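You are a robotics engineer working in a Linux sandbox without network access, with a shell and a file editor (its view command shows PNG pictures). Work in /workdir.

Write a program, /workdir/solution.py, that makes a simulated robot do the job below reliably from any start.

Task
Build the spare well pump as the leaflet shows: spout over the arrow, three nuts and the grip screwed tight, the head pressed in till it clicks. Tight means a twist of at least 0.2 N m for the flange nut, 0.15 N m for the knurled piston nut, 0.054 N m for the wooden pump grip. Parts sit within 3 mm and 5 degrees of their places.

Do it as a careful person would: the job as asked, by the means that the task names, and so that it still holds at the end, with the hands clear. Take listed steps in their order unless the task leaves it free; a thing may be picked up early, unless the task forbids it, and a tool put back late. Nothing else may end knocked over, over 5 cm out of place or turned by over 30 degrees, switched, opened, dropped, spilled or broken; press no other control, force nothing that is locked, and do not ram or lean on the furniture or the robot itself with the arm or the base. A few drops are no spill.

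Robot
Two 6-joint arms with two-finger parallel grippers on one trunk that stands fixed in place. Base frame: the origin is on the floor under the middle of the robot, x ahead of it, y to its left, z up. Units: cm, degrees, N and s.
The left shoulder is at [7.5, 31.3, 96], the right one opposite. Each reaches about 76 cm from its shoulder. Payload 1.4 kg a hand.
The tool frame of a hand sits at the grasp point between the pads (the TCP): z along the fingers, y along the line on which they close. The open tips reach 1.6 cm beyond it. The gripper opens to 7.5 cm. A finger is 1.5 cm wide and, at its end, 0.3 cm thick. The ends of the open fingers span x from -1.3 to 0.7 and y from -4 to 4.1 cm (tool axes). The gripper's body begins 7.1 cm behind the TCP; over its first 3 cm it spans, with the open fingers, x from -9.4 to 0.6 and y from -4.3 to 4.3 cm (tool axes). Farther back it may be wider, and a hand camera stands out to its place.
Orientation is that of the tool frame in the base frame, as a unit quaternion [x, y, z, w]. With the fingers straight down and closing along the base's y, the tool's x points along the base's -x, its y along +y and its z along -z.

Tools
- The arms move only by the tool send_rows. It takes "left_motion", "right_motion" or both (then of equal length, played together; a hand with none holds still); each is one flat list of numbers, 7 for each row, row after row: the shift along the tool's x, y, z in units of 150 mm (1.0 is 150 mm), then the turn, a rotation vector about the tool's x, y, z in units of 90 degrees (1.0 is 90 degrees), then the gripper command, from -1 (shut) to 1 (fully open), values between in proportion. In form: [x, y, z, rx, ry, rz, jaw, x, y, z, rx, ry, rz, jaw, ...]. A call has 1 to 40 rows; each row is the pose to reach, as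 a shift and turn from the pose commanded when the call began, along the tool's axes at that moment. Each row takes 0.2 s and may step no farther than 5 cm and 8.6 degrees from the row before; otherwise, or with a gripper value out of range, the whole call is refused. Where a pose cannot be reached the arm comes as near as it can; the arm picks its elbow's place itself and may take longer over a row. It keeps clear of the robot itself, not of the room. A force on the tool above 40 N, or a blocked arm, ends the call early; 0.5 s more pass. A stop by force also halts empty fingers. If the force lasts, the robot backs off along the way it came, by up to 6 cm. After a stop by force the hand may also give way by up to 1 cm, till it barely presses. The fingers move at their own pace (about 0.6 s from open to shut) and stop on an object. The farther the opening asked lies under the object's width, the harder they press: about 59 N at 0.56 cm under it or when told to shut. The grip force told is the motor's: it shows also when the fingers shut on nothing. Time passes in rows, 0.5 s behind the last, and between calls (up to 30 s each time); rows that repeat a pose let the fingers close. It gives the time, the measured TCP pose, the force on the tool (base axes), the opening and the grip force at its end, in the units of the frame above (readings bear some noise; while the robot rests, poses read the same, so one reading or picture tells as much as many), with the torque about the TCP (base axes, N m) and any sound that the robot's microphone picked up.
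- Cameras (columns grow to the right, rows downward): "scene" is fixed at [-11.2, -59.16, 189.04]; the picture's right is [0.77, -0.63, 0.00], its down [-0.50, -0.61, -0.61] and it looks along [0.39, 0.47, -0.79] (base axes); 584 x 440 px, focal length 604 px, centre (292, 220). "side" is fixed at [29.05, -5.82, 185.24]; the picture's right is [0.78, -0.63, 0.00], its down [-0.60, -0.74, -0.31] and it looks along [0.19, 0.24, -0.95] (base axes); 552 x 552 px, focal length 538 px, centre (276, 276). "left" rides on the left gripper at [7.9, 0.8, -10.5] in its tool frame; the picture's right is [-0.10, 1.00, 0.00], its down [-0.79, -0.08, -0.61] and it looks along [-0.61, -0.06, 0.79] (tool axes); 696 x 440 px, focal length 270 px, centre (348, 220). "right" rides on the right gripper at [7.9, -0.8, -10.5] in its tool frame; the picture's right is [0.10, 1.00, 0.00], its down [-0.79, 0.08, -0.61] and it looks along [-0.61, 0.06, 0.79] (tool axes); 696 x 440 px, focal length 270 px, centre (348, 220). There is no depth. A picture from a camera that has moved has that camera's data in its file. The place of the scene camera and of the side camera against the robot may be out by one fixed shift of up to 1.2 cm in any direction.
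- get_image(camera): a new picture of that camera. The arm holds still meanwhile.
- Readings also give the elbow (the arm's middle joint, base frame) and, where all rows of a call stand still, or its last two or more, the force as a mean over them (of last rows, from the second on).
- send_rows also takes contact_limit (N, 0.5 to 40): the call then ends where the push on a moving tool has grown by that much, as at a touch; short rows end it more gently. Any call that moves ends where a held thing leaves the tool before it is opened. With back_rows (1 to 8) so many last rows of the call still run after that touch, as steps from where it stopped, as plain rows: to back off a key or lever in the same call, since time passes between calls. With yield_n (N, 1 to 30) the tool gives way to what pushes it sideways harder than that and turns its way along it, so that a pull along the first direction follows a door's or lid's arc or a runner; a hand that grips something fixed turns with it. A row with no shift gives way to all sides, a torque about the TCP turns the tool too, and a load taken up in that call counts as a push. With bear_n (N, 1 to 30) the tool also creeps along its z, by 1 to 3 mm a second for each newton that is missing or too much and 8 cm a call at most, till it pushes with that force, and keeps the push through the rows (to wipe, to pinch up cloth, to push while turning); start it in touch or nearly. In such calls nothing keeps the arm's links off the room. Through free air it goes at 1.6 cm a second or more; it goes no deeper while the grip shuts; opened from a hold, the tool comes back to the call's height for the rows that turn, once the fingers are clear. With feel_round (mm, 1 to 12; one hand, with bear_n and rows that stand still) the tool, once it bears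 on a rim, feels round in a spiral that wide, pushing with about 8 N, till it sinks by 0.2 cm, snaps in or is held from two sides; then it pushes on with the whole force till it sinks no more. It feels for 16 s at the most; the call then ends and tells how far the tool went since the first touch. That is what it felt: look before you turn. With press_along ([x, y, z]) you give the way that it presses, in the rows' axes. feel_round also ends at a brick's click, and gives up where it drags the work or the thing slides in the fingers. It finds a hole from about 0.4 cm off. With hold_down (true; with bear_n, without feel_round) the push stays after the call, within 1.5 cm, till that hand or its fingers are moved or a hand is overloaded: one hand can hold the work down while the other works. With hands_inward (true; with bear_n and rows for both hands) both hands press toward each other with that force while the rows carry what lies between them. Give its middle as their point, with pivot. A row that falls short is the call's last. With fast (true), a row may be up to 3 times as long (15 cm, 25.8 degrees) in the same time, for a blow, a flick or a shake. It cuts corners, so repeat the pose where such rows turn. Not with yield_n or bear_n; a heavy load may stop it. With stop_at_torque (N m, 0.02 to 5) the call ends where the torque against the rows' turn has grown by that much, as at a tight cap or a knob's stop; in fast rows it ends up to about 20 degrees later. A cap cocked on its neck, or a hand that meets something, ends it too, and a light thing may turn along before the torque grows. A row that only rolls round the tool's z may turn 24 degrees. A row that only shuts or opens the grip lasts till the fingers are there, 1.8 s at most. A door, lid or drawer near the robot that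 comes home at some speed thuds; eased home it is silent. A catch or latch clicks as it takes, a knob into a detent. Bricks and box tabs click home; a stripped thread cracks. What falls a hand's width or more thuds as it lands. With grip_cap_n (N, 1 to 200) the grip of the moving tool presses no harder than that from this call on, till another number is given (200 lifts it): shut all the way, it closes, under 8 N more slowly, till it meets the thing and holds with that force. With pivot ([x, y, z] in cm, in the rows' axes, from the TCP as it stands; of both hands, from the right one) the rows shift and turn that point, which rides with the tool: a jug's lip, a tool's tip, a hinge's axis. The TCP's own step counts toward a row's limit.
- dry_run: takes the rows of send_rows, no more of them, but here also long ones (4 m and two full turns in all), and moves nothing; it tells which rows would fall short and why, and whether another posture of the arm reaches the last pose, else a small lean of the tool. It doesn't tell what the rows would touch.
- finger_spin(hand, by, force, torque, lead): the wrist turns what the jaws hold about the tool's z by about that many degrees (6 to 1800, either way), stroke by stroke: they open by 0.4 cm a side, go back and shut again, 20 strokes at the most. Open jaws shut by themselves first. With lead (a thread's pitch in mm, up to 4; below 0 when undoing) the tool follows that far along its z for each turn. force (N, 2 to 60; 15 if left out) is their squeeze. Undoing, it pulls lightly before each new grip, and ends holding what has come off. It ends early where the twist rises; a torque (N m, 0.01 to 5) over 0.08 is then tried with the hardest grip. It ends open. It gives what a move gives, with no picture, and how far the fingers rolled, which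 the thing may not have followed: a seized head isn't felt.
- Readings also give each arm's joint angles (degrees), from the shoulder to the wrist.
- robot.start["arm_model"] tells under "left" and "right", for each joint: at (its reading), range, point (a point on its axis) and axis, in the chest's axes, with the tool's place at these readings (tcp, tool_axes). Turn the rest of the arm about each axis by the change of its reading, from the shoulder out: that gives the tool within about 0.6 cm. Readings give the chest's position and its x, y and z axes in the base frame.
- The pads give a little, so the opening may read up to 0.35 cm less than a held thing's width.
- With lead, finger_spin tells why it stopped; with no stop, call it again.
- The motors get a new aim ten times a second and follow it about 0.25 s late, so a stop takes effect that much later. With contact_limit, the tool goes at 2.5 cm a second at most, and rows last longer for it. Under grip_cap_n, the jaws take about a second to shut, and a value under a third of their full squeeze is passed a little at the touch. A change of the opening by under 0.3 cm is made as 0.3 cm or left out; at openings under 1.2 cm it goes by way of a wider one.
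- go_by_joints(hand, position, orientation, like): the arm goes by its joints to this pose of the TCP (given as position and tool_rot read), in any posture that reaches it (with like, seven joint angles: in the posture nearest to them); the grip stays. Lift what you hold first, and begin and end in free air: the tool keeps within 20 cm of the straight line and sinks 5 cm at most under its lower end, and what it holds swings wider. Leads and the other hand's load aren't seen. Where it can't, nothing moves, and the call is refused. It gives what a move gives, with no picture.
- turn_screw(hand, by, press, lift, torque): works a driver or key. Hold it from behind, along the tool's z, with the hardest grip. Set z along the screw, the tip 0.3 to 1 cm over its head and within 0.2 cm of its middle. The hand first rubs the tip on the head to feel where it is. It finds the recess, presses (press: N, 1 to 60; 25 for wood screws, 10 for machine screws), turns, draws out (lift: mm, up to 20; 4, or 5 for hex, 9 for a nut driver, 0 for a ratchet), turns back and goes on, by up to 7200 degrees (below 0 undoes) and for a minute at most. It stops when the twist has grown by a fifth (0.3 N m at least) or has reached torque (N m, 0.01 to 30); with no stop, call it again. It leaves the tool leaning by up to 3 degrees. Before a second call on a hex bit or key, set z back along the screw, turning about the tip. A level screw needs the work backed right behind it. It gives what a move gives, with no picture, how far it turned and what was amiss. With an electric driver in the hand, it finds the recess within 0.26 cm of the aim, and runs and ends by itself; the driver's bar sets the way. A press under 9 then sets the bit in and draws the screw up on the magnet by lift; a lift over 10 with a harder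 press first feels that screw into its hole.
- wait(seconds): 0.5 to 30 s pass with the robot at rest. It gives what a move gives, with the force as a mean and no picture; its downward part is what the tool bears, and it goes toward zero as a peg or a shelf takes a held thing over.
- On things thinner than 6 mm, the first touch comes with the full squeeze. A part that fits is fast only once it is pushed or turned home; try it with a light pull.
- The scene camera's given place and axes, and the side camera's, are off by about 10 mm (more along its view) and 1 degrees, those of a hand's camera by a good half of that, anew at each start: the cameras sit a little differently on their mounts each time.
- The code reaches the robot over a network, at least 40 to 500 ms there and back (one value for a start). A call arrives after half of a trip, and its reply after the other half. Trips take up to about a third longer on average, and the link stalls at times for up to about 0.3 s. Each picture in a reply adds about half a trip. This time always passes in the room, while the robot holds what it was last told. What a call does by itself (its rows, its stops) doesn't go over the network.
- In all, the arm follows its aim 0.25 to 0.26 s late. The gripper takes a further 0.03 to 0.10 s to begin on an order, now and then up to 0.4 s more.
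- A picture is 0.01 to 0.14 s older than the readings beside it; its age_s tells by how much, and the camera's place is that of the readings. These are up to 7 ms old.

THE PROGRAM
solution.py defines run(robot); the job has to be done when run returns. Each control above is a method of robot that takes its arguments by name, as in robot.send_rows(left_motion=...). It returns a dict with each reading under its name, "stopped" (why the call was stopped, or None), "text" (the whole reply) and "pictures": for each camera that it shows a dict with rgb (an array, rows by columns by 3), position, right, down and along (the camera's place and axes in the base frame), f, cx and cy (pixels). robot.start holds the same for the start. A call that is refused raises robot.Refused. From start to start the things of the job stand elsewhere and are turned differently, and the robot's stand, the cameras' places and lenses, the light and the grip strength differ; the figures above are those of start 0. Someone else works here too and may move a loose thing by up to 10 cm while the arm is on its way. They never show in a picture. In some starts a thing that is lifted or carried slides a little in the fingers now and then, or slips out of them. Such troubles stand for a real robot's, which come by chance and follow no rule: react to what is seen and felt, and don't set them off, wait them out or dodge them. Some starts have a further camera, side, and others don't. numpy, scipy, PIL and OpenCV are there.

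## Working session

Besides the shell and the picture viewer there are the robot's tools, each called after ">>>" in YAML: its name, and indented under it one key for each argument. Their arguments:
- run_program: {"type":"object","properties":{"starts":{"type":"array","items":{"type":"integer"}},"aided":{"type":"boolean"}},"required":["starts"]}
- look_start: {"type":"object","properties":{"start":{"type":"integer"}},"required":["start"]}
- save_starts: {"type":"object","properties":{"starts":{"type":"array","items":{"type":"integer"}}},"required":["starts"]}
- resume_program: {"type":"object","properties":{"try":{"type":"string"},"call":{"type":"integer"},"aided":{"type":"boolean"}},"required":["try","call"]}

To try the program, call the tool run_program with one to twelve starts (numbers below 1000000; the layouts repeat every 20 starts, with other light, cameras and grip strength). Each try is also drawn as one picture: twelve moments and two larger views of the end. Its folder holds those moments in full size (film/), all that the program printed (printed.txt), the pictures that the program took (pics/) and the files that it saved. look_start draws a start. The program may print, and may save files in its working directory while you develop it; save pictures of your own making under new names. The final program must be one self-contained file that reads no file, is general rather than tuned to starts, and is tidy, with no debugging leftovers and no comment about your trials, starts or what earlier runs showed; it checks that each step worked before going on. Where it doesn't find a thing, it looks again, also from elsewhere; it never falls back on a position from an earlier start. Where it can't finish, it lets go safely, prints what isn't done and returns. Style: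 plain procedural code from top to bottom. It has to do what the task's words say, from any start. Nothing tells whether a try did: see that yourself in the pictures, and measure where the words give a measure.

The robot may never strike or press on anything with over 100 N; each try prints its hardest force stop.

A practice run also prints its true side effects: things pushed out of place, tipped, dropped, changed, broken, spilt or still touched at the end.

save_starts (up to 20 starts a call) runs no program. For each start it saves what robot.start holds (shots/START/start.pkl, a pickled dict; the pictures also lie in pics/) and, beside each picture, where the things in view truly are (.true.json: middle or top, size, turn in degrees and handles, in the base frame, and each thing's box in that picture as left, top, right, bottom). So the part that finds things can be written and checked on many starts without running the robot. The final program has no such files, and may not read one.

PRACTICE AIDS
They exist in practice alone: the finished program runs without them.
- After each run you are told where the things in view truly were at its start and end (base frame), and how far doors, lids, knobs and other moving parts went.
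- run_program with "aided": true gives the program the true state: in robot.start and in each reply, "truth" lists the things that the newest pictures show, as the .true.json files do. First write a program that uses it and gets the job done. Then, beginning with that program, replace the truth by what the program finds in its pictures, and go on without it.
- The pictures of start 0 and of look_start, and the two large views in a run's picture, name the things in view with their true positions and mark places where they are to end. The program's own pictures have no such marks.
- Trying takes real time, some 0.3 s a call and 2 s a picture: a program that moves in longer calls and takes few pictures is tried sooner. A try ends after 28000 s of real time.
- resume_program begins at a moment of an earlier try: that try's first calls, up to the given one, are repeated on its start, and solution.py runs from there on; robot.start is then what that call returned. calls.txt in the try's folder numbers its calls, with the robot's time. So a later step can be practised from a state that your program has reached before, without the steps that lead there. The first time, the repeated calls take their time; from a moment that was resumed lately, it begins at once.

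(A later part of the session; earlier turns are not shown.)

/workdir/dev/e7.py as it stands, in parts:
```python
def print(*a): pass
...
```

>>> run_program:
  starts: [20,22,23,26,27,29,30,33,34,35,37,39]
  aided: true

```text
start 20: the program ran to its end; ended at 37 s after 20 calls; force stops 0; side effects: none; picture: runs/009_start20/film.png
truly, at the start (base frame, cm): pump foot middle [67.5, 14.2, 76.4], turned -90.0 degrees; rubber gasket middle [50.8, 43.2, 74.1], turned -90.0 degrees; brass poppet middle [52.3, 24.9, 74.8], turned -108.0 degrees; pump barrel middle [64.2, 43.2, 79.4], turned -90.0 degrees; pump piston middle [48.2, -5.7, 81.4], turned -138.0 degrees; leather seal middle [72.1, -25.2, 73.9], turned -173.0 degrees; flange nut middle [54.0, 16.5, 74.0], turned -28.0 degrees; flange nut middle [53.4, 11.3, 74.0], turned -80.0 degrees; knurled piston nut middle [45.5, 11.9, 74.5], turned -82.0 degrees; pump head middle [64.9, -19.8, 74.6], turned -90.0 degrees; wooden pump grip middle [51.9, -17.8, 75.1], turned -90.0 degrees; pump board middle [60.9, 14.2, 73.2], turned -90.0 degrees
truly, at the end (base frame, cm): pump foot middle [67.5, 14.2, 76.4], turned -90.0 degrees; rubber gasket middle [50.8, 43.2, 74.1], turned -90.0 degrees; brass poppet middle [52.3, 24.9, 74.8], turned -108.0 degrees; pump barrel middle [64.2, 43.2, 79.4], turned -90.0 degrees; pump piston middle [48.2, -5.7, 81.4], turned -138.0 degrees; leather seal middle [72.1, -25.2, 73.9], turned -173.0 degrees; flange nut middle [54.0, 16.5, 74.0], turned -28.0 degrees; flange nut middle [53.4, 11.3, 74.0], turned -80.0 degrees; knurled piston nut middle [45.5, 11.9, 74.5], turned -82.0 degrees; pump head middle [64.9, -19.8, 74.6], turned -90.0 degrees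; wooden pump grip middle [51.9, -17.8, 75.1], turned -90.0 degrees

start 22: the program ran to its end; ended at 34 s after 20 calls; force stops 0; side effects: none; picture: runs/009_start22/film.png
truly, at the start (base frame, cm): pump foot middle [63.6, 19.2, 76.4], turned -94.0 degrees; rubber gasket middle [47.0, 41.0, 74.1], turned -90.0 degrees; brass poppet middle [44.0, 10.6, 74.8], turned 42.0 degrees; pump barrel middle [60.4, 41.0, 79.4], turned -90.0 degrees; pump piston middle [66.1, -3.5, 81.4], turned 167.0 degrees; leather seal middle [45.9, 1.8, 73.9], turned -79.0 degrees; flange nut middle [53.0, 3.6, 74.0], turned 124.0 degrees; flange nut middle [51.8, 20.9, 74.0], turned -34.0 degrees; knurled piston nut middle [38.2, -14.3, 73.2], turned -84.0 degrees; pump head middle [61.0, -22.0, 74.6], turned -90.0 degrees; wooden pump grip middle [48.0, -20.0, 75.1], turned -90.0 degrees; pump board middle [57.0, 12.0, 73.2], turned -90.0 degrees
truly, at the end (base frame, cm): pump foot middle [63.6, 19.2, 76.4], turned -94.0 degrees; rubber gasket middle [47.0, 41.0, 74.1], turned -90.0 degrees; brass poppet middle [44.0, 10.6, 74.8], turned 42.0 degrees; pump barrel middle [60.4, 41.0, 79.4], turned -90.0 degrees; pump piston middle [66.1, -3.5, 81.4], turned 167.0 degrees; leather seal middle [45.9, 1.8, 73.9], turned -79.0 degrees; flange nut middle [53.0, 3.6, 74.0], turned 124.0 degrees; flange nut middle [51.8, 20.9, 74.0], turned -34.0 degrees; knurled piston nut middle [38.2, -14.3, 73.2], turned -84.0 degrees; pump head middle [61.0, -22.0, 74.6], turned -90.0 degrees; wooden pump grip middle [48.0, -20.0, 75.1], turned -90.0 degrees

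start 23: the program ran to its end; ended at 27 s after 20 calls; force stops 0; side effects: none; picture: runs/009_start23/film.png
truly, at the start (base frame, cm): pump foot middle [63.6, 2.0, 76.4], turned -90.0 degrees; rubber gasket middle [47.0, 31.0, 74.1], turned -90.0 degrees; brass poppet middle [45.5, -2.2, 74.8], turned 78.0 degrees; pump barrel middle [60.4, 31.0, 79.4], turned -90.0 degrees; pump piston middle [69.5, -26.8, 81.4], turned 127.0 degrees; leather seal middle [54.8, -40.9, 73.5], turned -19.0 degrees; flange nut middle [47.4, 10.5, 74.0], turned 149.0 degrees; flange nut middle [52.9, 1.3, 74.0], turned -81.0 degrees; knurled piston nut middle [46.3, -18.9, 74.5], turned -142.0 degrees; pump head middle [61.0, -32.0, 74.6], turned -90.0 degrees; wooden pump grip middle [48.0, -30.0, 75.1], turned -90.0 degrees
truly, at the end (base frame, cm): pump foot middle [63.6, 2.0, 76.4], turned -90.0 degrees; rubber gasket middle [47.0, 31.0, 74.1], turned -90.0 degrees; brass poppet middle [45.5, -2.2, 74.8], turned 78.0 degrees; pump barrel middle [60.4, 31.0, 79.4], turned -90.0 degrees; pump piston middle [69.5, -26.8, 81.4], turned 127.0 degrees; leather seal middle [54.8, -40.9, 73.5], turned -19.0 degrees; flange nut middle [47.4, 10.5, 74.0], turned 149.0 degrees; flange nut middle [52.9, 1.3, 74.0], turned -81.0 degrees; knurled piston nut middle [46.3, -18.9, 74.5], turned -142.0 degrees; pump head middle [61.0, -32.0, 74.6], turned -90.0 degrees; wooden pump grip middle [48.0, -30.0, 75.1], turned -90.0 degrees

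start 26: the program ran to its end; ended at 37 s after 20 calls; force stops 0; side effects: none; picture: runs/009_start26/film.png
truly, at the start (base frame, cm): pump foot middle [56.4, 14.6, 76.4], turned 83.0 degrees; rubber gasket middle [41.6, 37.0, 74.1], turned -91.0 degrees; brass poppet middle [43.6, 24.2, 74.8], turned 75.0 degrees; pump barrel middle [55.0, 36.7, 79.4], turned -91.0 degrees; pump piston middle [45.6, -10.3, 81.4], turned 76.0 degrees; leather seal middle [63.1, -24.5, 73.9], turned 138.0 degrees; flange nut middle [41.1, 15.6, 74.0], turned 17.0 degrees; flange nut middle [44.1, 3.5, 74.0], turned 138.0 degrees; knurled piston nut middle [38.2, -12.3, 74.5], turned -142.0 degrees; pump head middle [54.3, -26.3, 74.6], turned -91.0 degrees; wooden pump grip middle [41.3, -24.0, 75.1], turned -91.0 degrees; pump board middle [51.0, 7.8, 73.2], turned -91.0 degrees
truly, at the end (base frame, cm): pump foot middle [56.4, 14.6, 76.4], turned 83.0 degrees; rubber gasket middle [41.6, 37.0, 74.1], turned -91.0 degrees; brass poppet middle [43.6, 24.2, 74.8], turned 75.0 degrees; pump barrel middle [55.0, 36.7, 79.4], turned -91.0 degrees; pump piston middle [45.6, -10.3, 81.4], turned 76.0 degrees; leather seal middle [63.1, -24.5, 73.9], turned 138.0 degrees; flange nut middle [41.1, 15.6, 74.0], turned 17.0 degrees; flange nut middle [44.1, 3.5, 74.0], turned 138.0 degrees; knurled piston nut middle [38.2, -12.3, 74.5], turned -142.0 degrees; pump head middle [54.3, -26.3, 74.6], turned -91.0 degrees; wooden pump grip middle [41.3, -24.0, 75.1], turned -91.0 degrees

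start 27: the program ran to its end; ended at 28 s after 20 calls; force stops 0; side effects: none; picture: runs/009_start27/film.png
truly, at the start (base frame, cm): pump foot middle [58.6, 17.0, 76.4], turned -90.0 degrees; rubber gasket middle [42.0, 46.0, 74.1], turned -90.0 degrees; brass poppet middle [42.0, 5.8, 74.8], turned -38.0 degrees; pump barrel middle [55.4, 46.0, 79.4], turned -90.0 degrees; pump piston middle [55.2, 0.5, 81.4], turned 87.0 degrees; leather seal middle [49.8, -26.2, 73.4], turned 11.0 degrees; flange nut middle [46.8, 22.1, 74.0], turned 30.0 degrees; flange nut middle [45.2, 12.3, 74.0], turned -179.0 degrees; knurled piston nut middle [54.0, 33.9, 74.5], turned -145.0 degrees; pump head middle [56.0, -17.0, 74.6], turned -90.0 degrees; wooden pump grip middle [43.0, -15.0, 75.1], turned -90.0 degrees; pump board middle [52.0, 17.0, 73.2], turned -90.0 degrees
truly, at the end (base frame, cm): pump foot middle [58.6, 17.0, 76.4], turned -90.0 degrees; rubber gasket middle [42.0, 46.0, 74.1], turned -90.0 degrees; brass poppet middle [42.0, 5.8, 74.8], turned -38.0 degrees; pump barrel middle [55.4, 46.0, 79.4], turned -90.0 degrees; pump piston middle [55.2, 0.5, 81.4], turned 87.0 degrees; leather seal middle [49.8, -26.2, 73.4], turned 11.0 degrees; flange nut middle [46.8, 22.1, 74.0], turned 30.0 degrees; flange nut middle [45.2, 12.3, 74.0], turned -179.0 degrees; knurled piston nut middle [54.0, 33.9, 74.5], turned -145.0 degrees; pump head middle [56.0, -17.0, 74.6], turned -90.0 degrees; wooden pump grip middle [43.0, -15.0, 75.1], turned -90.0 degrees

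start 29: the program ran to its end; ended at 30 s after 20 calls; force stops 0; side effects: none; picture: runs/009_start29/film.png
truly, at the start (base frame, cm): pump foot middle [52.2, 2.3, 76.4], turned -91.0 degrees; rubber gasket middle [35.9, 31.4, 74.1], turned -91.0 degrees; brass poppet middle [33.1, 13.6, 74.8], turned 76.0 degrees; pump barrel middle [49.3, 31.3, 79.4], turned -91.0 degrees; pump piston middle [47.1, -51.4, 73.2], turned -166.0 degrees; leather seal middle [36.2, -37.5, 73.9], turned 178.0 degrees; flange nut middle [37.4, 7.9, 74.0], turned 10.0 degrees; flange nut middle [39.8, -7.1, 74.0], turned -121.0 degrees; knurled piston nut middle [27.6, -15.8, 73.3], turned 134.0 degrees; pump head middle [49.2, -31.7, 74.6], turned -91.0 degrees; wooden pump grip middle [36.3, -29.6, 75.1], turned -91.0 degrees; pump board middle [45.6, 2.3, 73.2], turned -91.0 degrees
truly, at the end (base frame, cm): pump foot middle [52.2, 2.3, 76.4], turned -91.0 degrees; rubber gasket middle [35.9, 31.4, 74.1], turned -91.0 degrees; brass poppet middle [33.1, 13.6, 74.8], turned 76.0 degrees; pump barrel middle [49.3, 31.3, 79.4], turned -91.0 degrees; pump piston middle [47.1, -51.4, 73.2], turned -166.0 degrees; leather seal middle [36.2, -37.5, 73.9], turned 178.0 degrees; flange nut middle [37.4, 7.9, 74.0], turned 10.0 degrees; flange nut middle [39.8, -7.1, 74.0], turned -121.0 degrees; knurled piston nut middle [27.6, -15.8, 73.3], turned 134.0 degrees; pump head middle [49.2, -31.7, 74.6], turned -91.0 degrees; wooden pump grip middle [36.3, -29.6, 75.1], turned -91.0 degrees

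start 30: the program ran to its end; ended at 30 s after 20 calls; force stops 0; side effects: none; picture: runs/009_start30/film.png
truly, at the start (base frame, cm): pump foot middle [57.3, 18.0, 76.4], turned -90.0 degrees; rubber gasket middle [40.6, 47.0, 74.1], turned -90.0 degrees; brass poppet middle [51.7, 34.4, 74.8], turned -67.0 degrees; pump barrel middle [54.0, 47.0, 79.4], turned -90.0 degrees; pump piston middle [39.1, 24.0, 81.4], turned 35.0 degrees; leather seal middle [51.4, -24.5, 73.7], turned 3.0 degrees; flange nut middle [47.2, 9.5, 74.0], turned -12.0 degrees; flange nut middle [45.7, 24.1, 74.0], turned -146.0 degrees; knurled piston nut middle [61.8, 2.6, 74.5], turned 172.0 degrees; pump head middle [54.7, -16.0, 74.6], turned -90.0 degrees; wooden pump grip middle [41.7, -14.0, 75.1], turned -90.0 degrees; pump board middle [50.7, 18.0, 73.2], turned -90.0 degrees
truly, at the end (base frame, cm): pump foot middle [57.3, 18.0, 76.4], turned -90.0 degrees; rubber gasket middle [40.6, 47.0, 74.1], turned -90.0 degrees; brass poppet middle [51.7, 34.4, 74.8], turned -67.0 degrees; pump barrel middle [54.0, 47.0, 79.4], turned -90.0 degrees; pump piston middle [39.1, 24.0, 81.4], turned 35.0 degrees; leather seal middle [51.4, -24.5, 73.7], turned 3.0 degrees; flange nut middle [47.2, 9.5, 74.0], turned -12.0 degrees; flange nut middle [45.7, 24.1, 74.0], turned -146.0 degrees; knurled piston nut middle [61.8, 2.6, 74.5], turned 172.0 degrees; pump head middle [54.7, -16.0, 74.6], turned -90.0 degrees; wooden pump grip middle [41.7, -14.0, 75.1], turned -90.0 degrees

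start 33: the program ran to its end; ended at 36 s after 20 calls; force stops 0; side effects: none; picture: runs/009_start33/film.png
truly, at the start (base frame, cm): pump foot middle [56.7, 13.8, 76.4], turned -5.0 degrees; rubber gasket middle [41.8, 32.5, 74.1], turned -91.0 degrees; brass poppet middle [33.3, 7.0, 73.6], turned 146.0 degrees; pump barrel middle [55.1, 32.4, 79.4], turned -91.0 degrees; pump piston middle [62.7, -20.1, 81.4], turned -2.0 degrees; leather seal middle [35.7, -29.6, 73.9], turned 178.0 degrees; flange nut middle [42.9, -5.4, 74.0], turned 159.0 degrees; flange nut middle [52.7, -4.3, 74.0], turned -22.0 degrees; knurled piston nut middle [64.2, -31.1, 74.5], turned -77.0 degrees; pump head middle [55.2, -30.6, 74.6], turned -91.0 degrees; wooden pump grip middle [42.2, -28.5, 75.1], turned -91.0 degrees; pump board middle [51.5, 3.4, 73.2], turned -91.0 degrees
truly, at the end (base frame, cm): pump foot middle [56.7, 13.8, 76.4], turned -5.0 degrees; rubber gasket middle [41.8, 32.5, 74.1], turned -91.0 degrees; brass poppet middle [33.3, 7.0, 73.6], turned 146.0 degrees; pump barrel middle [55.1, 32.4, 79.4], turned -91.0 degrees; pump piston middle [62.7, -20.1, 81.4], turned -2.0 degrees; leather seal middle [35.7, -29.6, 73.9], turned 178.0 degrees; flange nut middle [42.9, -5.4, 74.0], turned 159.0 degrees; flange nut middle [52.7, -4.3, 74.0], turned -22.0 degrees; knurled piston nut middle [64.2, -31.1, 74.5], turned -77.0 degrees; pump head middle [55.2, -30.6, 74.6], turned -91.0 degrees; wooden pump grip middle [42.2, -28.5, 75.1], turned -91.0 degrees

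start 34: the program ran to its end; ended at 29 s after 20 calls; force stops 0; side effects: none; picture: runs/009_start34/film.png
truly, at the start (base frame, cm): pump foot middle [51.9, 8.7, 76.4], turned -177.0 degrees; rubber gasket middle [37.0, 41.0, 74.1], turned -90.0 degrees; brass poppet middle [38.9, -4.8, 74.8], turned 144.0 degrees; pump barrel middle [50.4, 41.0, 79.4], turned -90.0 degrees; pump piston middle [55.1, -2.8, 81.4], turned 4.0 degrees; leather seal middle [46.2, -31.4, 73.4], turned -68.0 degrees; flange nut middle [36.5, 14.9, 74.0], turned -26.0 degrees; flange nut middle [45.6, 19.6, 74.0], turned 56.0 degrees; knurled piston nut middle [54.6, 21.9, 74.5], turned 124.0 degrees; pump head middle [51.0, -22.0, 74.6], turned -90.0 degrees; wooden pump grip middle [38.0, -20.0, 75.1], turned -90.0 degrees; pump board middle [47.0, 12.0, 73.2], turned -90.0 degrees
truly, at the end (base frame, cm): pump foot middle [51.9, 8.7, 76.4], turned -177.0 degrees; rubber gasket middle [37.0, 41.0, 74.1], turned -90.0 degrees; brass poppet middle [38.9, -4.8, 74.8], turned 144.0 degrees; pump barrel middle [50.4, 41.0, 79.4], turned -90.0 degrees; pump piston middle [55.1, -2.8, 81.4], turned 4.0 degrees; leather seal middle [46.2, -31.4, 73.4], turned -68.0 degrees; flange nut middle [36.5, 14.9, 74.0], turned -26.0 degrees; flange nut middle [45.6, 19.6, 74.0], turned 56.0 degrees; knurled piston nut middle [54.6, 21.9, 74.5], turned 124.0 degrees; pump head middle [51.0, -22.0, 74.6], turned -90.0 degrees; wooden pump grip middle [38.0, -20.0, 75.1], turned -90.0 degrees

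start 35: the program ran to its end; ended at 28 s after 20 calls; force stops 0; side effects: none; picture: runs/009_start35/film.png
truly, at the start (base frame, cm): pump foot middle [68.6, 17.0, 76.4], turned -90.0 degrees; rubber gasket middle [52.0, 46.0, 74.1], turned -90.0 degrees; brass poppet middle [54.6, 27.5, 74.8], turned 8.0 degrees; pump barrel middle [65.4, 46.0, 79.4], turned -90.0 degrees; pump piston middle [47.8, -21.9, 81.4], turned -37.0 degrees; leather seal middle [68.5, -25.8, 73.6], turned -172.0 degrees; flange nut middle [52.7, 14.7, 74.0], turned 115.0 degrees; flange nut middle [56.5, 9.6, 74.0], turned -150.0 degrees; knurled piston nut middle [43.0, 31.0, 73.2], turned 93.0 degrees; pump head middle [66.0, -17.0, 74.6], turned -90.0 degrees; wooden pump grip middle [53.0, -15.0, 75.1], turned -90.0 degrees; pump board middle [62.0, 17.0, 73.2], turned -90.0 degrees
truly, at the end (base frame, cm): pump foot middle [68.6, 17.0, 76.4], turned -90.0 degrees; rubber gasket middle [52.0, 46.0, 74.1], turned -90.0 degrees; brass poppet middle [54.6, 27.5, 74.8], turned 8.0 degrees; pump barrel middle [65.4, 46.0, 79.4], turned -90.0 degrees; pump piston middle [47.8, -21.9, 81.4], turned -37.0 degrees; leather seal middle [68.5, -25.8, 73.6], turned -172.0 degrees; flange nut middle [52.7, 14.7, 74.0], turned 115.0 degrees; flange nut middle [56.5, 9.6, 74.0], turned -150.0 degrees; knurled piston nut middle [43.0, 31.0, 73.2], turned 93.0 degrees; pump head middle [66.0, -17.0, 74.6], turned -90.0 degrees; wooden pump grip middle [53.0, -15.0, 75.1], turned -90.0 degrees

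start 37: the program ran to its end; ended at 33 s after 20 calls; force stops 0; side effects: none; picture: runs/009_start37/film.png
truly, at the start (base frame, cm): pump foot middle [54.4, 12.0, 76.4], turned 176.0 degrees; rubber gasket middle [42.0, 31.0, 74.1], turned -90.0 degrees; brass poppet middle [33.7, -13.6, 73.6], turned -103.0 degrees; pump barrel middle [55.4, 31.0, 79.4], turned -90.0 degrees; pump piston middle [64.2, -31.7, 81.4], turned 13.0 degrees; leather seal middle [65.4, -24.1, 73.9], turned 33.0 degrees; flange nut middle [42.2, 0.3, 74.0], turned -135.0 degrees; flange nut middle [47.8, -3.1, 74.0], turned 23.0 degrees; knurled piston nut middle [55.6, -18.2, 74.5], turned -5.0 degrees; pump head middle [56.0, -32.0, 74.6], turned -90.0 degrees; wooden pump grip middle [43.0, -30.0, 75.1], turned -90.0 degrees; pump board middle [52.0, 2.0, 73.2], turned -90.0 degrees
truly, at the end (base frame, cm): pump foot middle [54.4, 12.0, 76.4], turned 176.0 degrees; rubber gasket middle [42.0, 31.0, 74.1], turned -90.0 degrees; brass poppet middle [33.7, -13.6, 73.6], turned -103.0 degrees; pump barrel middle [55.4, 31.0, 79.4], turned -90.0 degrees; pump piston middle [64.2, -31.7, 81.4], turned 13.0 degrees; leather seal middle [65.4, -24.1, 73.9], turned 33.0 degrees; flange nut middle [42.2, 0.3, 74.0], turned -135.0 degrees; flange nut middle [47.8, -3.1, 74.0], turned 23.0 degrees; knurled piston nut middle [55.6, -18.2, 74.5], turned -5.0 degrees; pump head middle [56.0, -32.0, 74.6], turned -90.0 degrees; wooden pump grip middle [43.0, -30.0, 75.1], turned -90.0 degrees

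start 39: the program ran to its end; ended at 35 s after 20 calls; force stops 0; side effects: none; picture: runs/009_start39/film.png
truly, at the start (base frame, cm): pump foot middle [57.3, 13.4, 76.4], turned -90.0 degrees; rubber gasket middle [40.5, 42.3, 74.1], turned -90.0 degrees; brass poppet middle [33.5, 15.0, 73.6], turned 135.0 degrees; pump barrel middle [53.9, 42.4, 79.4], turned -90.0 degrees; pump piston middle [59.3, -40.1, 73.2], turned 147.0 degrees; leather seal middle [61.5, -8.2, 73.9], turned -93.0 degrees; flange nut middle [45.2, 12.0, 74.0], turned 138.0 degrees; flange nut middle [44.7, 20.5, 74.0], turned -60.0 degrees; knurled piston nut middle [59.8, -14.0, 74.5], turned 121.0 degrees; pump head middle [54.9, -20.6, 74.6], turned -90.0 degrees; wooden pump grip middle [41.9, -18.7, 75.1], turned -90.0 degrees; pump board middle [50.7, 13.3, 73.2], turned -90.0 degrees
truly, at the end (base frame, cm): pump foot middle [57.3, 13.4, 76.4], turned -90.0 degrees; rubber gasket middle [40.5, 42.3, 74.1], turned -90.0 degrees; brass poppet middle [33.5, 15.0, 73.6], turned 135.0 degrees; pump barrel middle [53.9, 42.4, 79.4], turned -90.0 degrees; pump piston middle [59.3, -40.1, 73.2], turned 147.0 degrees; leather seal middle [61.5, -8.2, 73.9], turned -93.0 degrees; flange nut middle [45.2, 12.0, 74.0], turned 138.0 degrees; flange nut middle [44.7, 20.5, 74.0], turned -60.0 degrees; knurled piston nut middle [59.8, -14.0, 74.5], turned 121.0 degrees; pump head middle [54.9, -20.6, 74.6], turned -90.0 degrees; wooden pump grip middle [41.9, -18.7, 75.1], turned -90.0 degrees
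```

```bash
cd /workdir; ls runs; ls -l --time-style=full-iso runs/*/log.pkl | tail -12
```

```text
002_start1
003_start1
004_start1
005_start1
006_start1
007_start1
007_start12
007_start7
008_start0
009_start20
009_start22
009_start23
009_start26
009_start27
009_start29
009_start30
009_start33
009_start34
009_start35
009_start37
009_start39
-rw-r--r-- 1 agent agent 10924563 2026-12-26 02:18:39.269777313 +0000 runs/009_start20/log.pkl
-rw-r--r-- 1 agent agent 10925178 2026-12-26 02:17:53.626440085 +0000 runs/009_start22/log.pkl
-rw-r--r-- 1 agent agent 10925304 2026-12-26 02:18:31.305776977 +0000 runs/009_start23/log.pkl
-rw-r--r-- 1 agent agent 10925739 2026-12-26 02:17:56.429775506 +0000 runs/009_start26/log.pkl
-rw-r--r-- 1 agent agent 10924861 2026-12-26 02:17:48.498311677 +0000 runs/009_start27/log.pkl
-rw-r--r-- 1 agent agent 10926010 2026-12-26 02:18:34.793911510 +0000 runs/009_start29/log.pkl
-rw-r--r-- 1 agent agent 10924875 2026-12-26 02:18:31.731365630 +0000 runs/009_start30/log.pkl
-rw-r--r-- 1 agent agent 10926015 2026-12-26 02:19:08.041778527 +0000 runs/009_start33/log.pkl
-rw-r--r-- 1 agent agent 10925727 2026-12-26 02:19:06.921778480 +0000 runs/009_start34/log.pkl
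-rw-r--r-- 1 agent agent 10924543 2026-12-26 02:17:55.526019774 +0000 runs/009_start35/log.pkl
-rw-r--r-- 1 agent agent 10926039 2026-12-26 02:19:04.917778395 +0000 runs/009_start37/log.pkl
-rw-r--r-- 1 agent agent 10925183 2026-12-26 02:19:06.421778458 +0000 runs/009_start39/log.pkl
```

```bash
cd /workdir; python3 - <<'E'
import pickle,cv2,numpy as np
t=[]
for s,idx in ((20,(0,1,2,3)),(29,(4,5,6,7)),(35,(0,2,4,6)),(39,(0,3,6,7)),(34,(0,2,6,7)),(22,(1,4,5,6))):
    L=pickle.load(open(f'runs/009_start{s}/log.pkl','rb'))
    for i in idx:
        p=list(L[i][1]['pictures'].values())[0]
        t.append(cv2.resize(p['rgb'][::-1,::-1,::-1],(464,293),interpolation=cv2.INTER_AREA))
cv2.imwrite('v/a.png',np.vstack([np.hstack(t[i:i+4]) for i in range(0,24,4)]))
E
```

```text
(no output)
```

View /workdir/v/a.png

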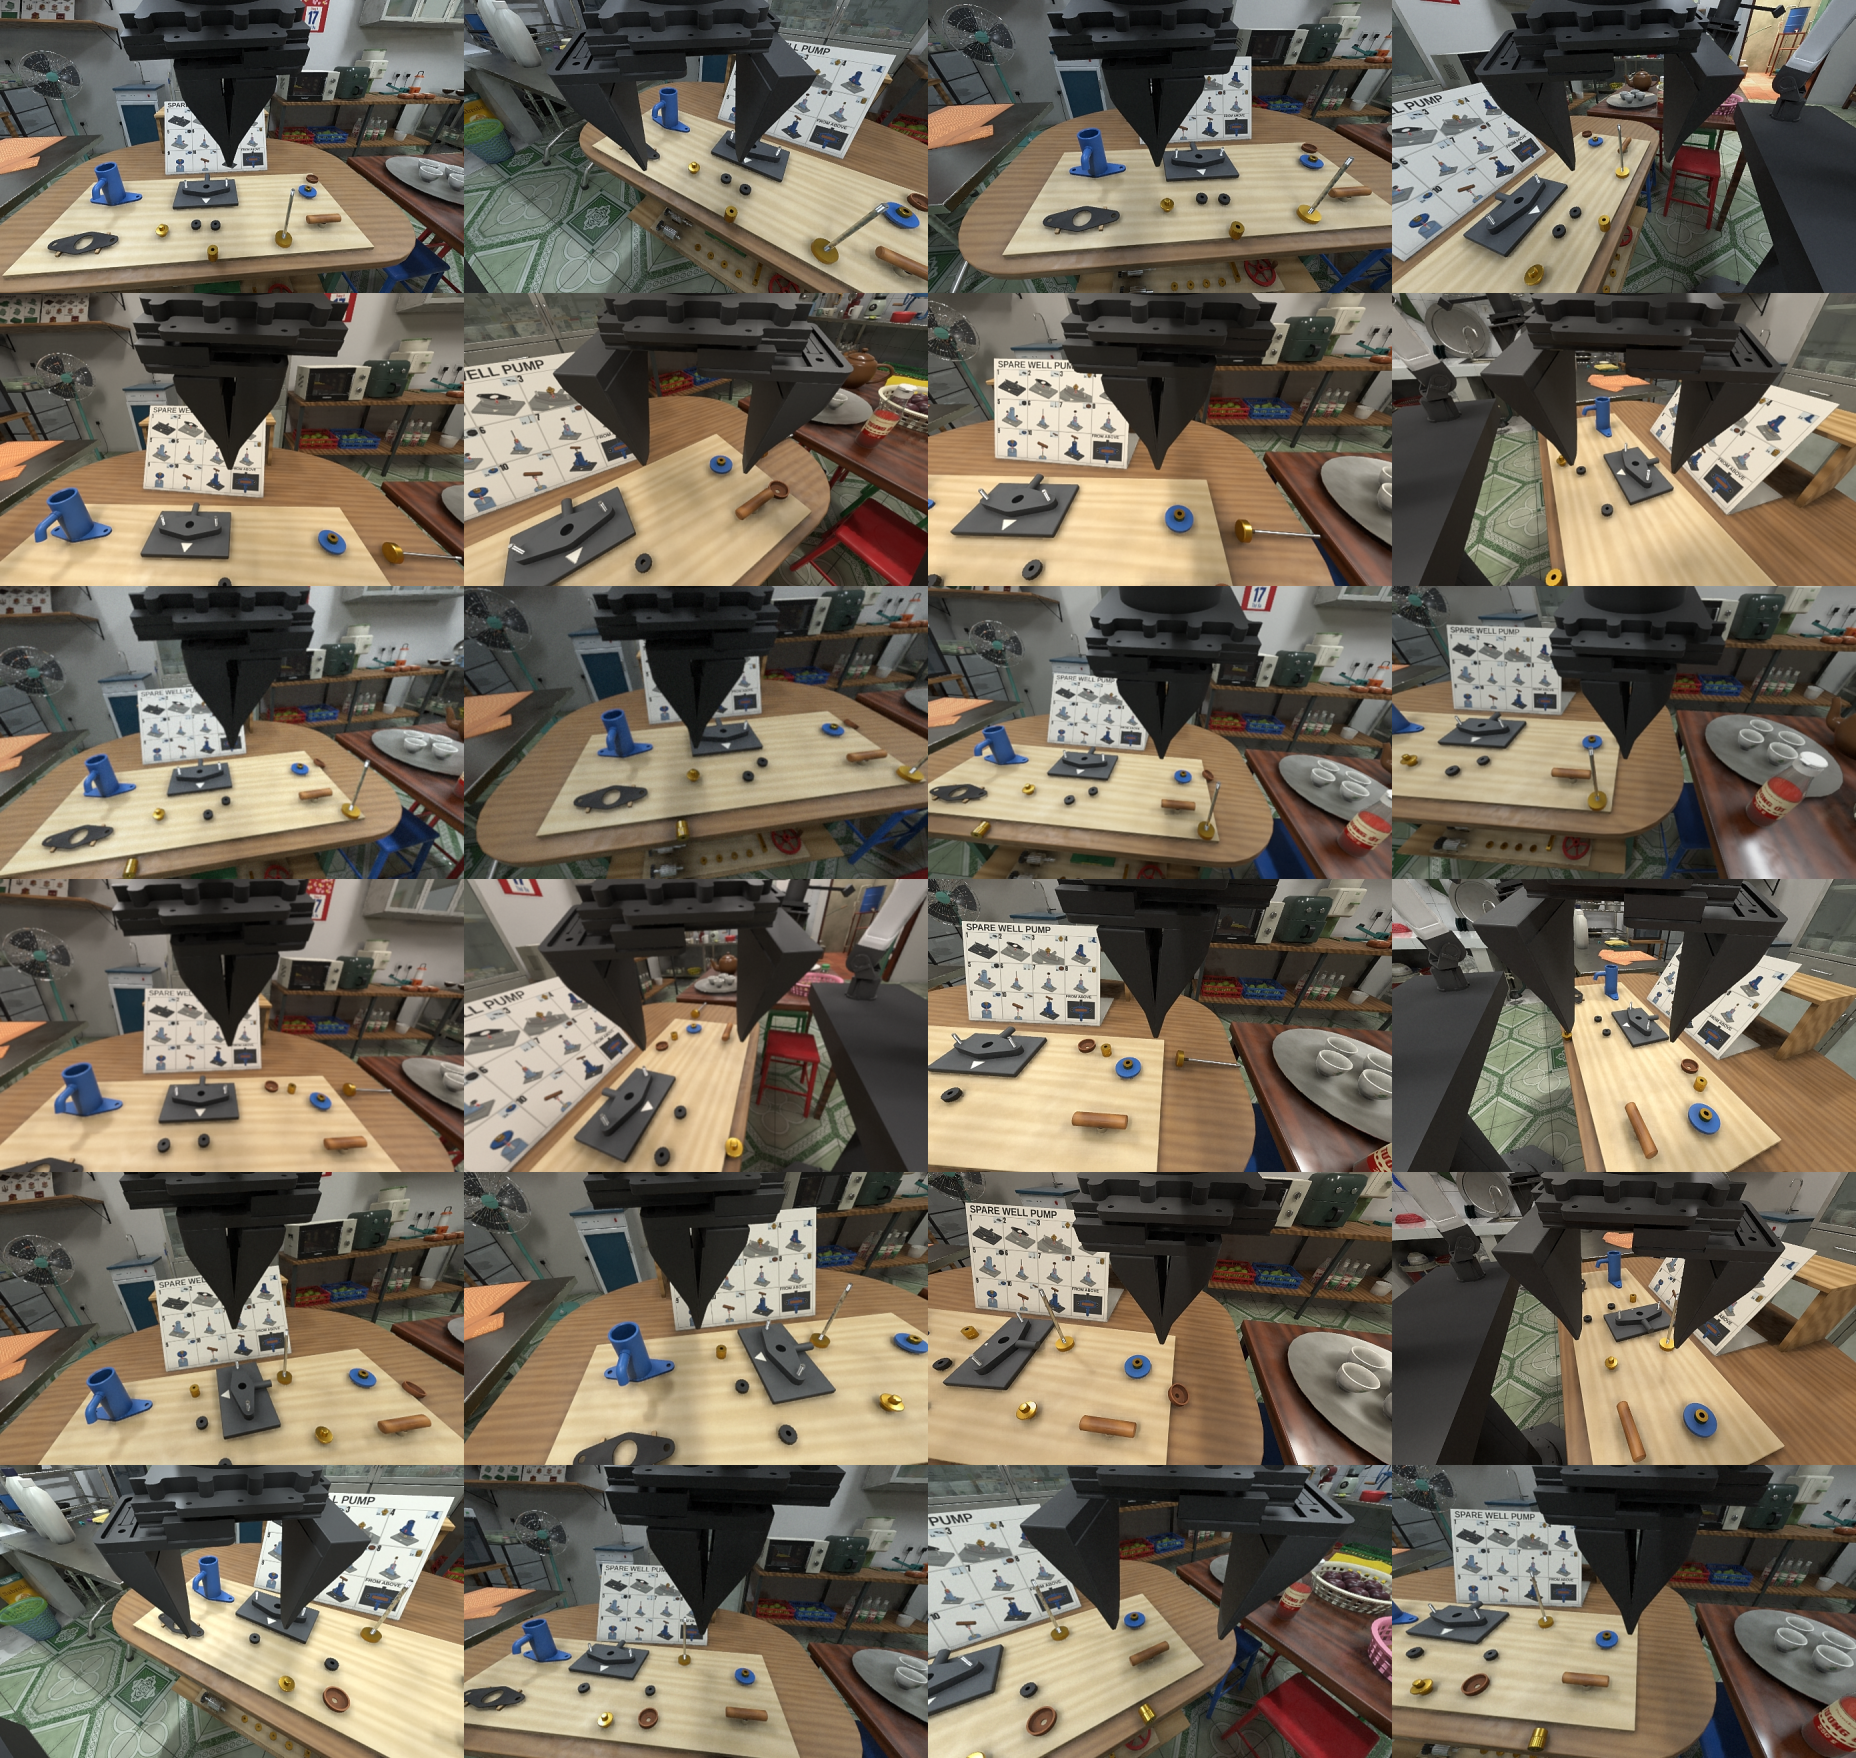

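```bash
cd /workdir; grep -n "def grav" -A12 dev/armerr.py; grep -n "def angles" -A3 dev/armerr.py; python3 - <<'E'
import pickle
L=pickle.load(open('runs/009_start20/log.pkl','rb'))
p=L[0][1]['pictures']['left']; print([list(map(float,p[k])) for k in ('position','right','down','along')]); print(L[0][1]['truth'][:2]); print(L[0][2]['text'])
for s in (20,22,23,26):
    L=pickle.load(open(f'runs/009_start{s}/log.pkl','rb')); st=L[-1][1]
    import numpy as np; from scipy.spatial.transform import Rotation as Rot
    for h in ('left','right'):
        p=st['pictures'][h]; R=Rot.from_quat(st[h+'_tool_rot']).as_matrix()
        print(s,h,(R.T@(p['position']-np.array(st[h+'_position']))).round(2),(R.T@p['along']).round(3),(R.T@p['right']).round(3),p['f'],p['rgb'].shape)
E
```

```text
16:def grav(h,a):
17-    T,ax=chain(h,a)
18-    ms=[(1,1.4,(ax[1][0]+ax[2][0])/2),(2,1.0,(ax[2][0]+ax[3][0])/2),(3,0.45,ax[4][0]),(4,0.4,ax[4][0]),(5,0.8,apply(T,[-4,0,-9]))]
19-    return np.array([sum(np.cross(p-ax[j][0],[0,0,-9.81*m])@ax[j][1] for k,m,p in ms if k>=j)/100 for j in range(6)])
20-for h in ('left','right'):
21-    I=[i for i,v in enumerate(V) if v['h']==h]
22-    A=[];Mn=[]
23-    for i in I:
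24-        v=V[i]; r=v['last']; Tt=pose(r[h+'_position'],Rot.from_quat(r[h+'_tool_rot']).as_matrix()); a=angles(h,r[h+'_joint angles']); A.append(a)
25-        Mn.append(np.linalg.inv(Tt)@pose(v['c'],v['R']))
26-    M0=pose(np.mean([m[:3,3] for m in Mn],0),Rot.from_matrix([m[:3,:3] for m in Mn]).mean().as_matrix())
27-    print(h,M0[:3,3].round(3).tolist(),M0[:3,:3].T.round(4).tolist(),np.std([m[:3,3] for m in Mn],0),'fk',np.std([chain(h,a)[0][:3,3]-V[i]['last'][h+'_position'] for a,i in zip(A,I)],0))
28-    G=[grav(h,a) for a in A]
14:def angles(h,q):
15-    s=SIDE[h]; return np.array([-s*q[0],q[1],q[3],q[4],s*(q[5]-90),s*q[6]])
16-def grav(h,a):
17-    T,ax=chain(h,a)
[[20.31, 10.85, 114.19], [0.0892, 0.9952, 0.0392], [0.4552, -0.0758, 0.8872], [0.8859, -0.0613, -0.4598]]
[{'name': 'pump foot', 'centre': [67.5, 14.2, 76.4], 'size': [20.0, 13.8, 6.4], 'yaw': -90.0, 'tilt': 0, 'foot_top_z': [73.2, 79.6]}, {'name': 'rubber gasket', 'centre': [50.8, 43.2, 74.1], 'size': [15.8, 6.0, 0.3], 'yaw': -90.0, 'tilt': 0, 'foot_top_z': [74.0, 74.3]}]
t: 6.5
left_position: [31.85, 9.99, 108.04]
left_tool_rot: [-0.001, 0.977, -0.001, 0.215]
left_force: [-1.4, 2.0, -1.5]
left_mean force: [-0.85, 0.86, -1.45]
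left_wrist_torque: [-0.02, -0.01, -0.02]
left_finger_gap: 0.0
left_grip_force: 41.0
left_joint angles: [41.2, 5.7, 0.0, 75.5, 79.6, 106.0, 38.5]
left_elbow: [9.51, 27.01, 122.31]
right_position: [24.13, -40.07, 102.02]
right_tool_rot: [0.001, 0.996, -0.003, 0.085]
right_force: [0.4, -0.2, 0.9]
right_mean force: [-0.03, 0.29, -0.22]
right_wrist_torque: [-0.03, 0.0, 0.0]
right_finger_gap: 7.49
right_grip_force: 0.0
right_joint angles: [-27.0, -12.9, 0.0, 105.8, 78.2, 85.9, -26.5]
right_elbow: [2.51, -28.21, 121.68]
left joints allow a turn about the tool's z of: [170.0, -80.0]
chest position: [-0.0, 0.0, 96.02]
chest axes: [[1.0, 0.0, 0.0], [0.0, 1.0, 0.0], [0.0, 0.0, 1.0]]
20 left [  7.85   0.86 -10.44] [-0.611 -0.059  0.789] [-0.098  0.995 -0.001] 269.8 (440, 696, 3)
20 right [  8.01  -0.88 -10.49] [-0.611  0.06   0.789] [ 0.097  0.995 -0.   ] 269.8 (440, 696, 3)
22 left [  7.87   0.88 -10.43] [-0.608 -0.062  0.791] [-0.098  0.995  0.002] 269.8 (440, 696, 3)
22 right [  8.01  -0.84 -10.49] [-0.609  0.058  0.791] [0.096 0.995 0.001] 269.8 (440, 696, 3)
23 left [  7.83   0.76 -10.45] [-0.61  -0.058  0.79 ] [-0.097  0.995 -0.002] 269.8 (440, 696, 3)
23 right [  8.    -0.73 -10.44] [-0.611  0.059  0.789] [0.098 0.995 0.001] 269.8 (440, 696, 3)
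26 left [  7.99   0.85 -10.37] [-0.61  -0.059  0.79 ] [-0.098  0.995 -0.001] 269.8 (440, 696, 3)
26 right [  8.07  -0.85 -10.45] [-0.61   0.059  0.79 ] [0.096 0.995 0.   ] 269.8 (440, 696, 3)
```

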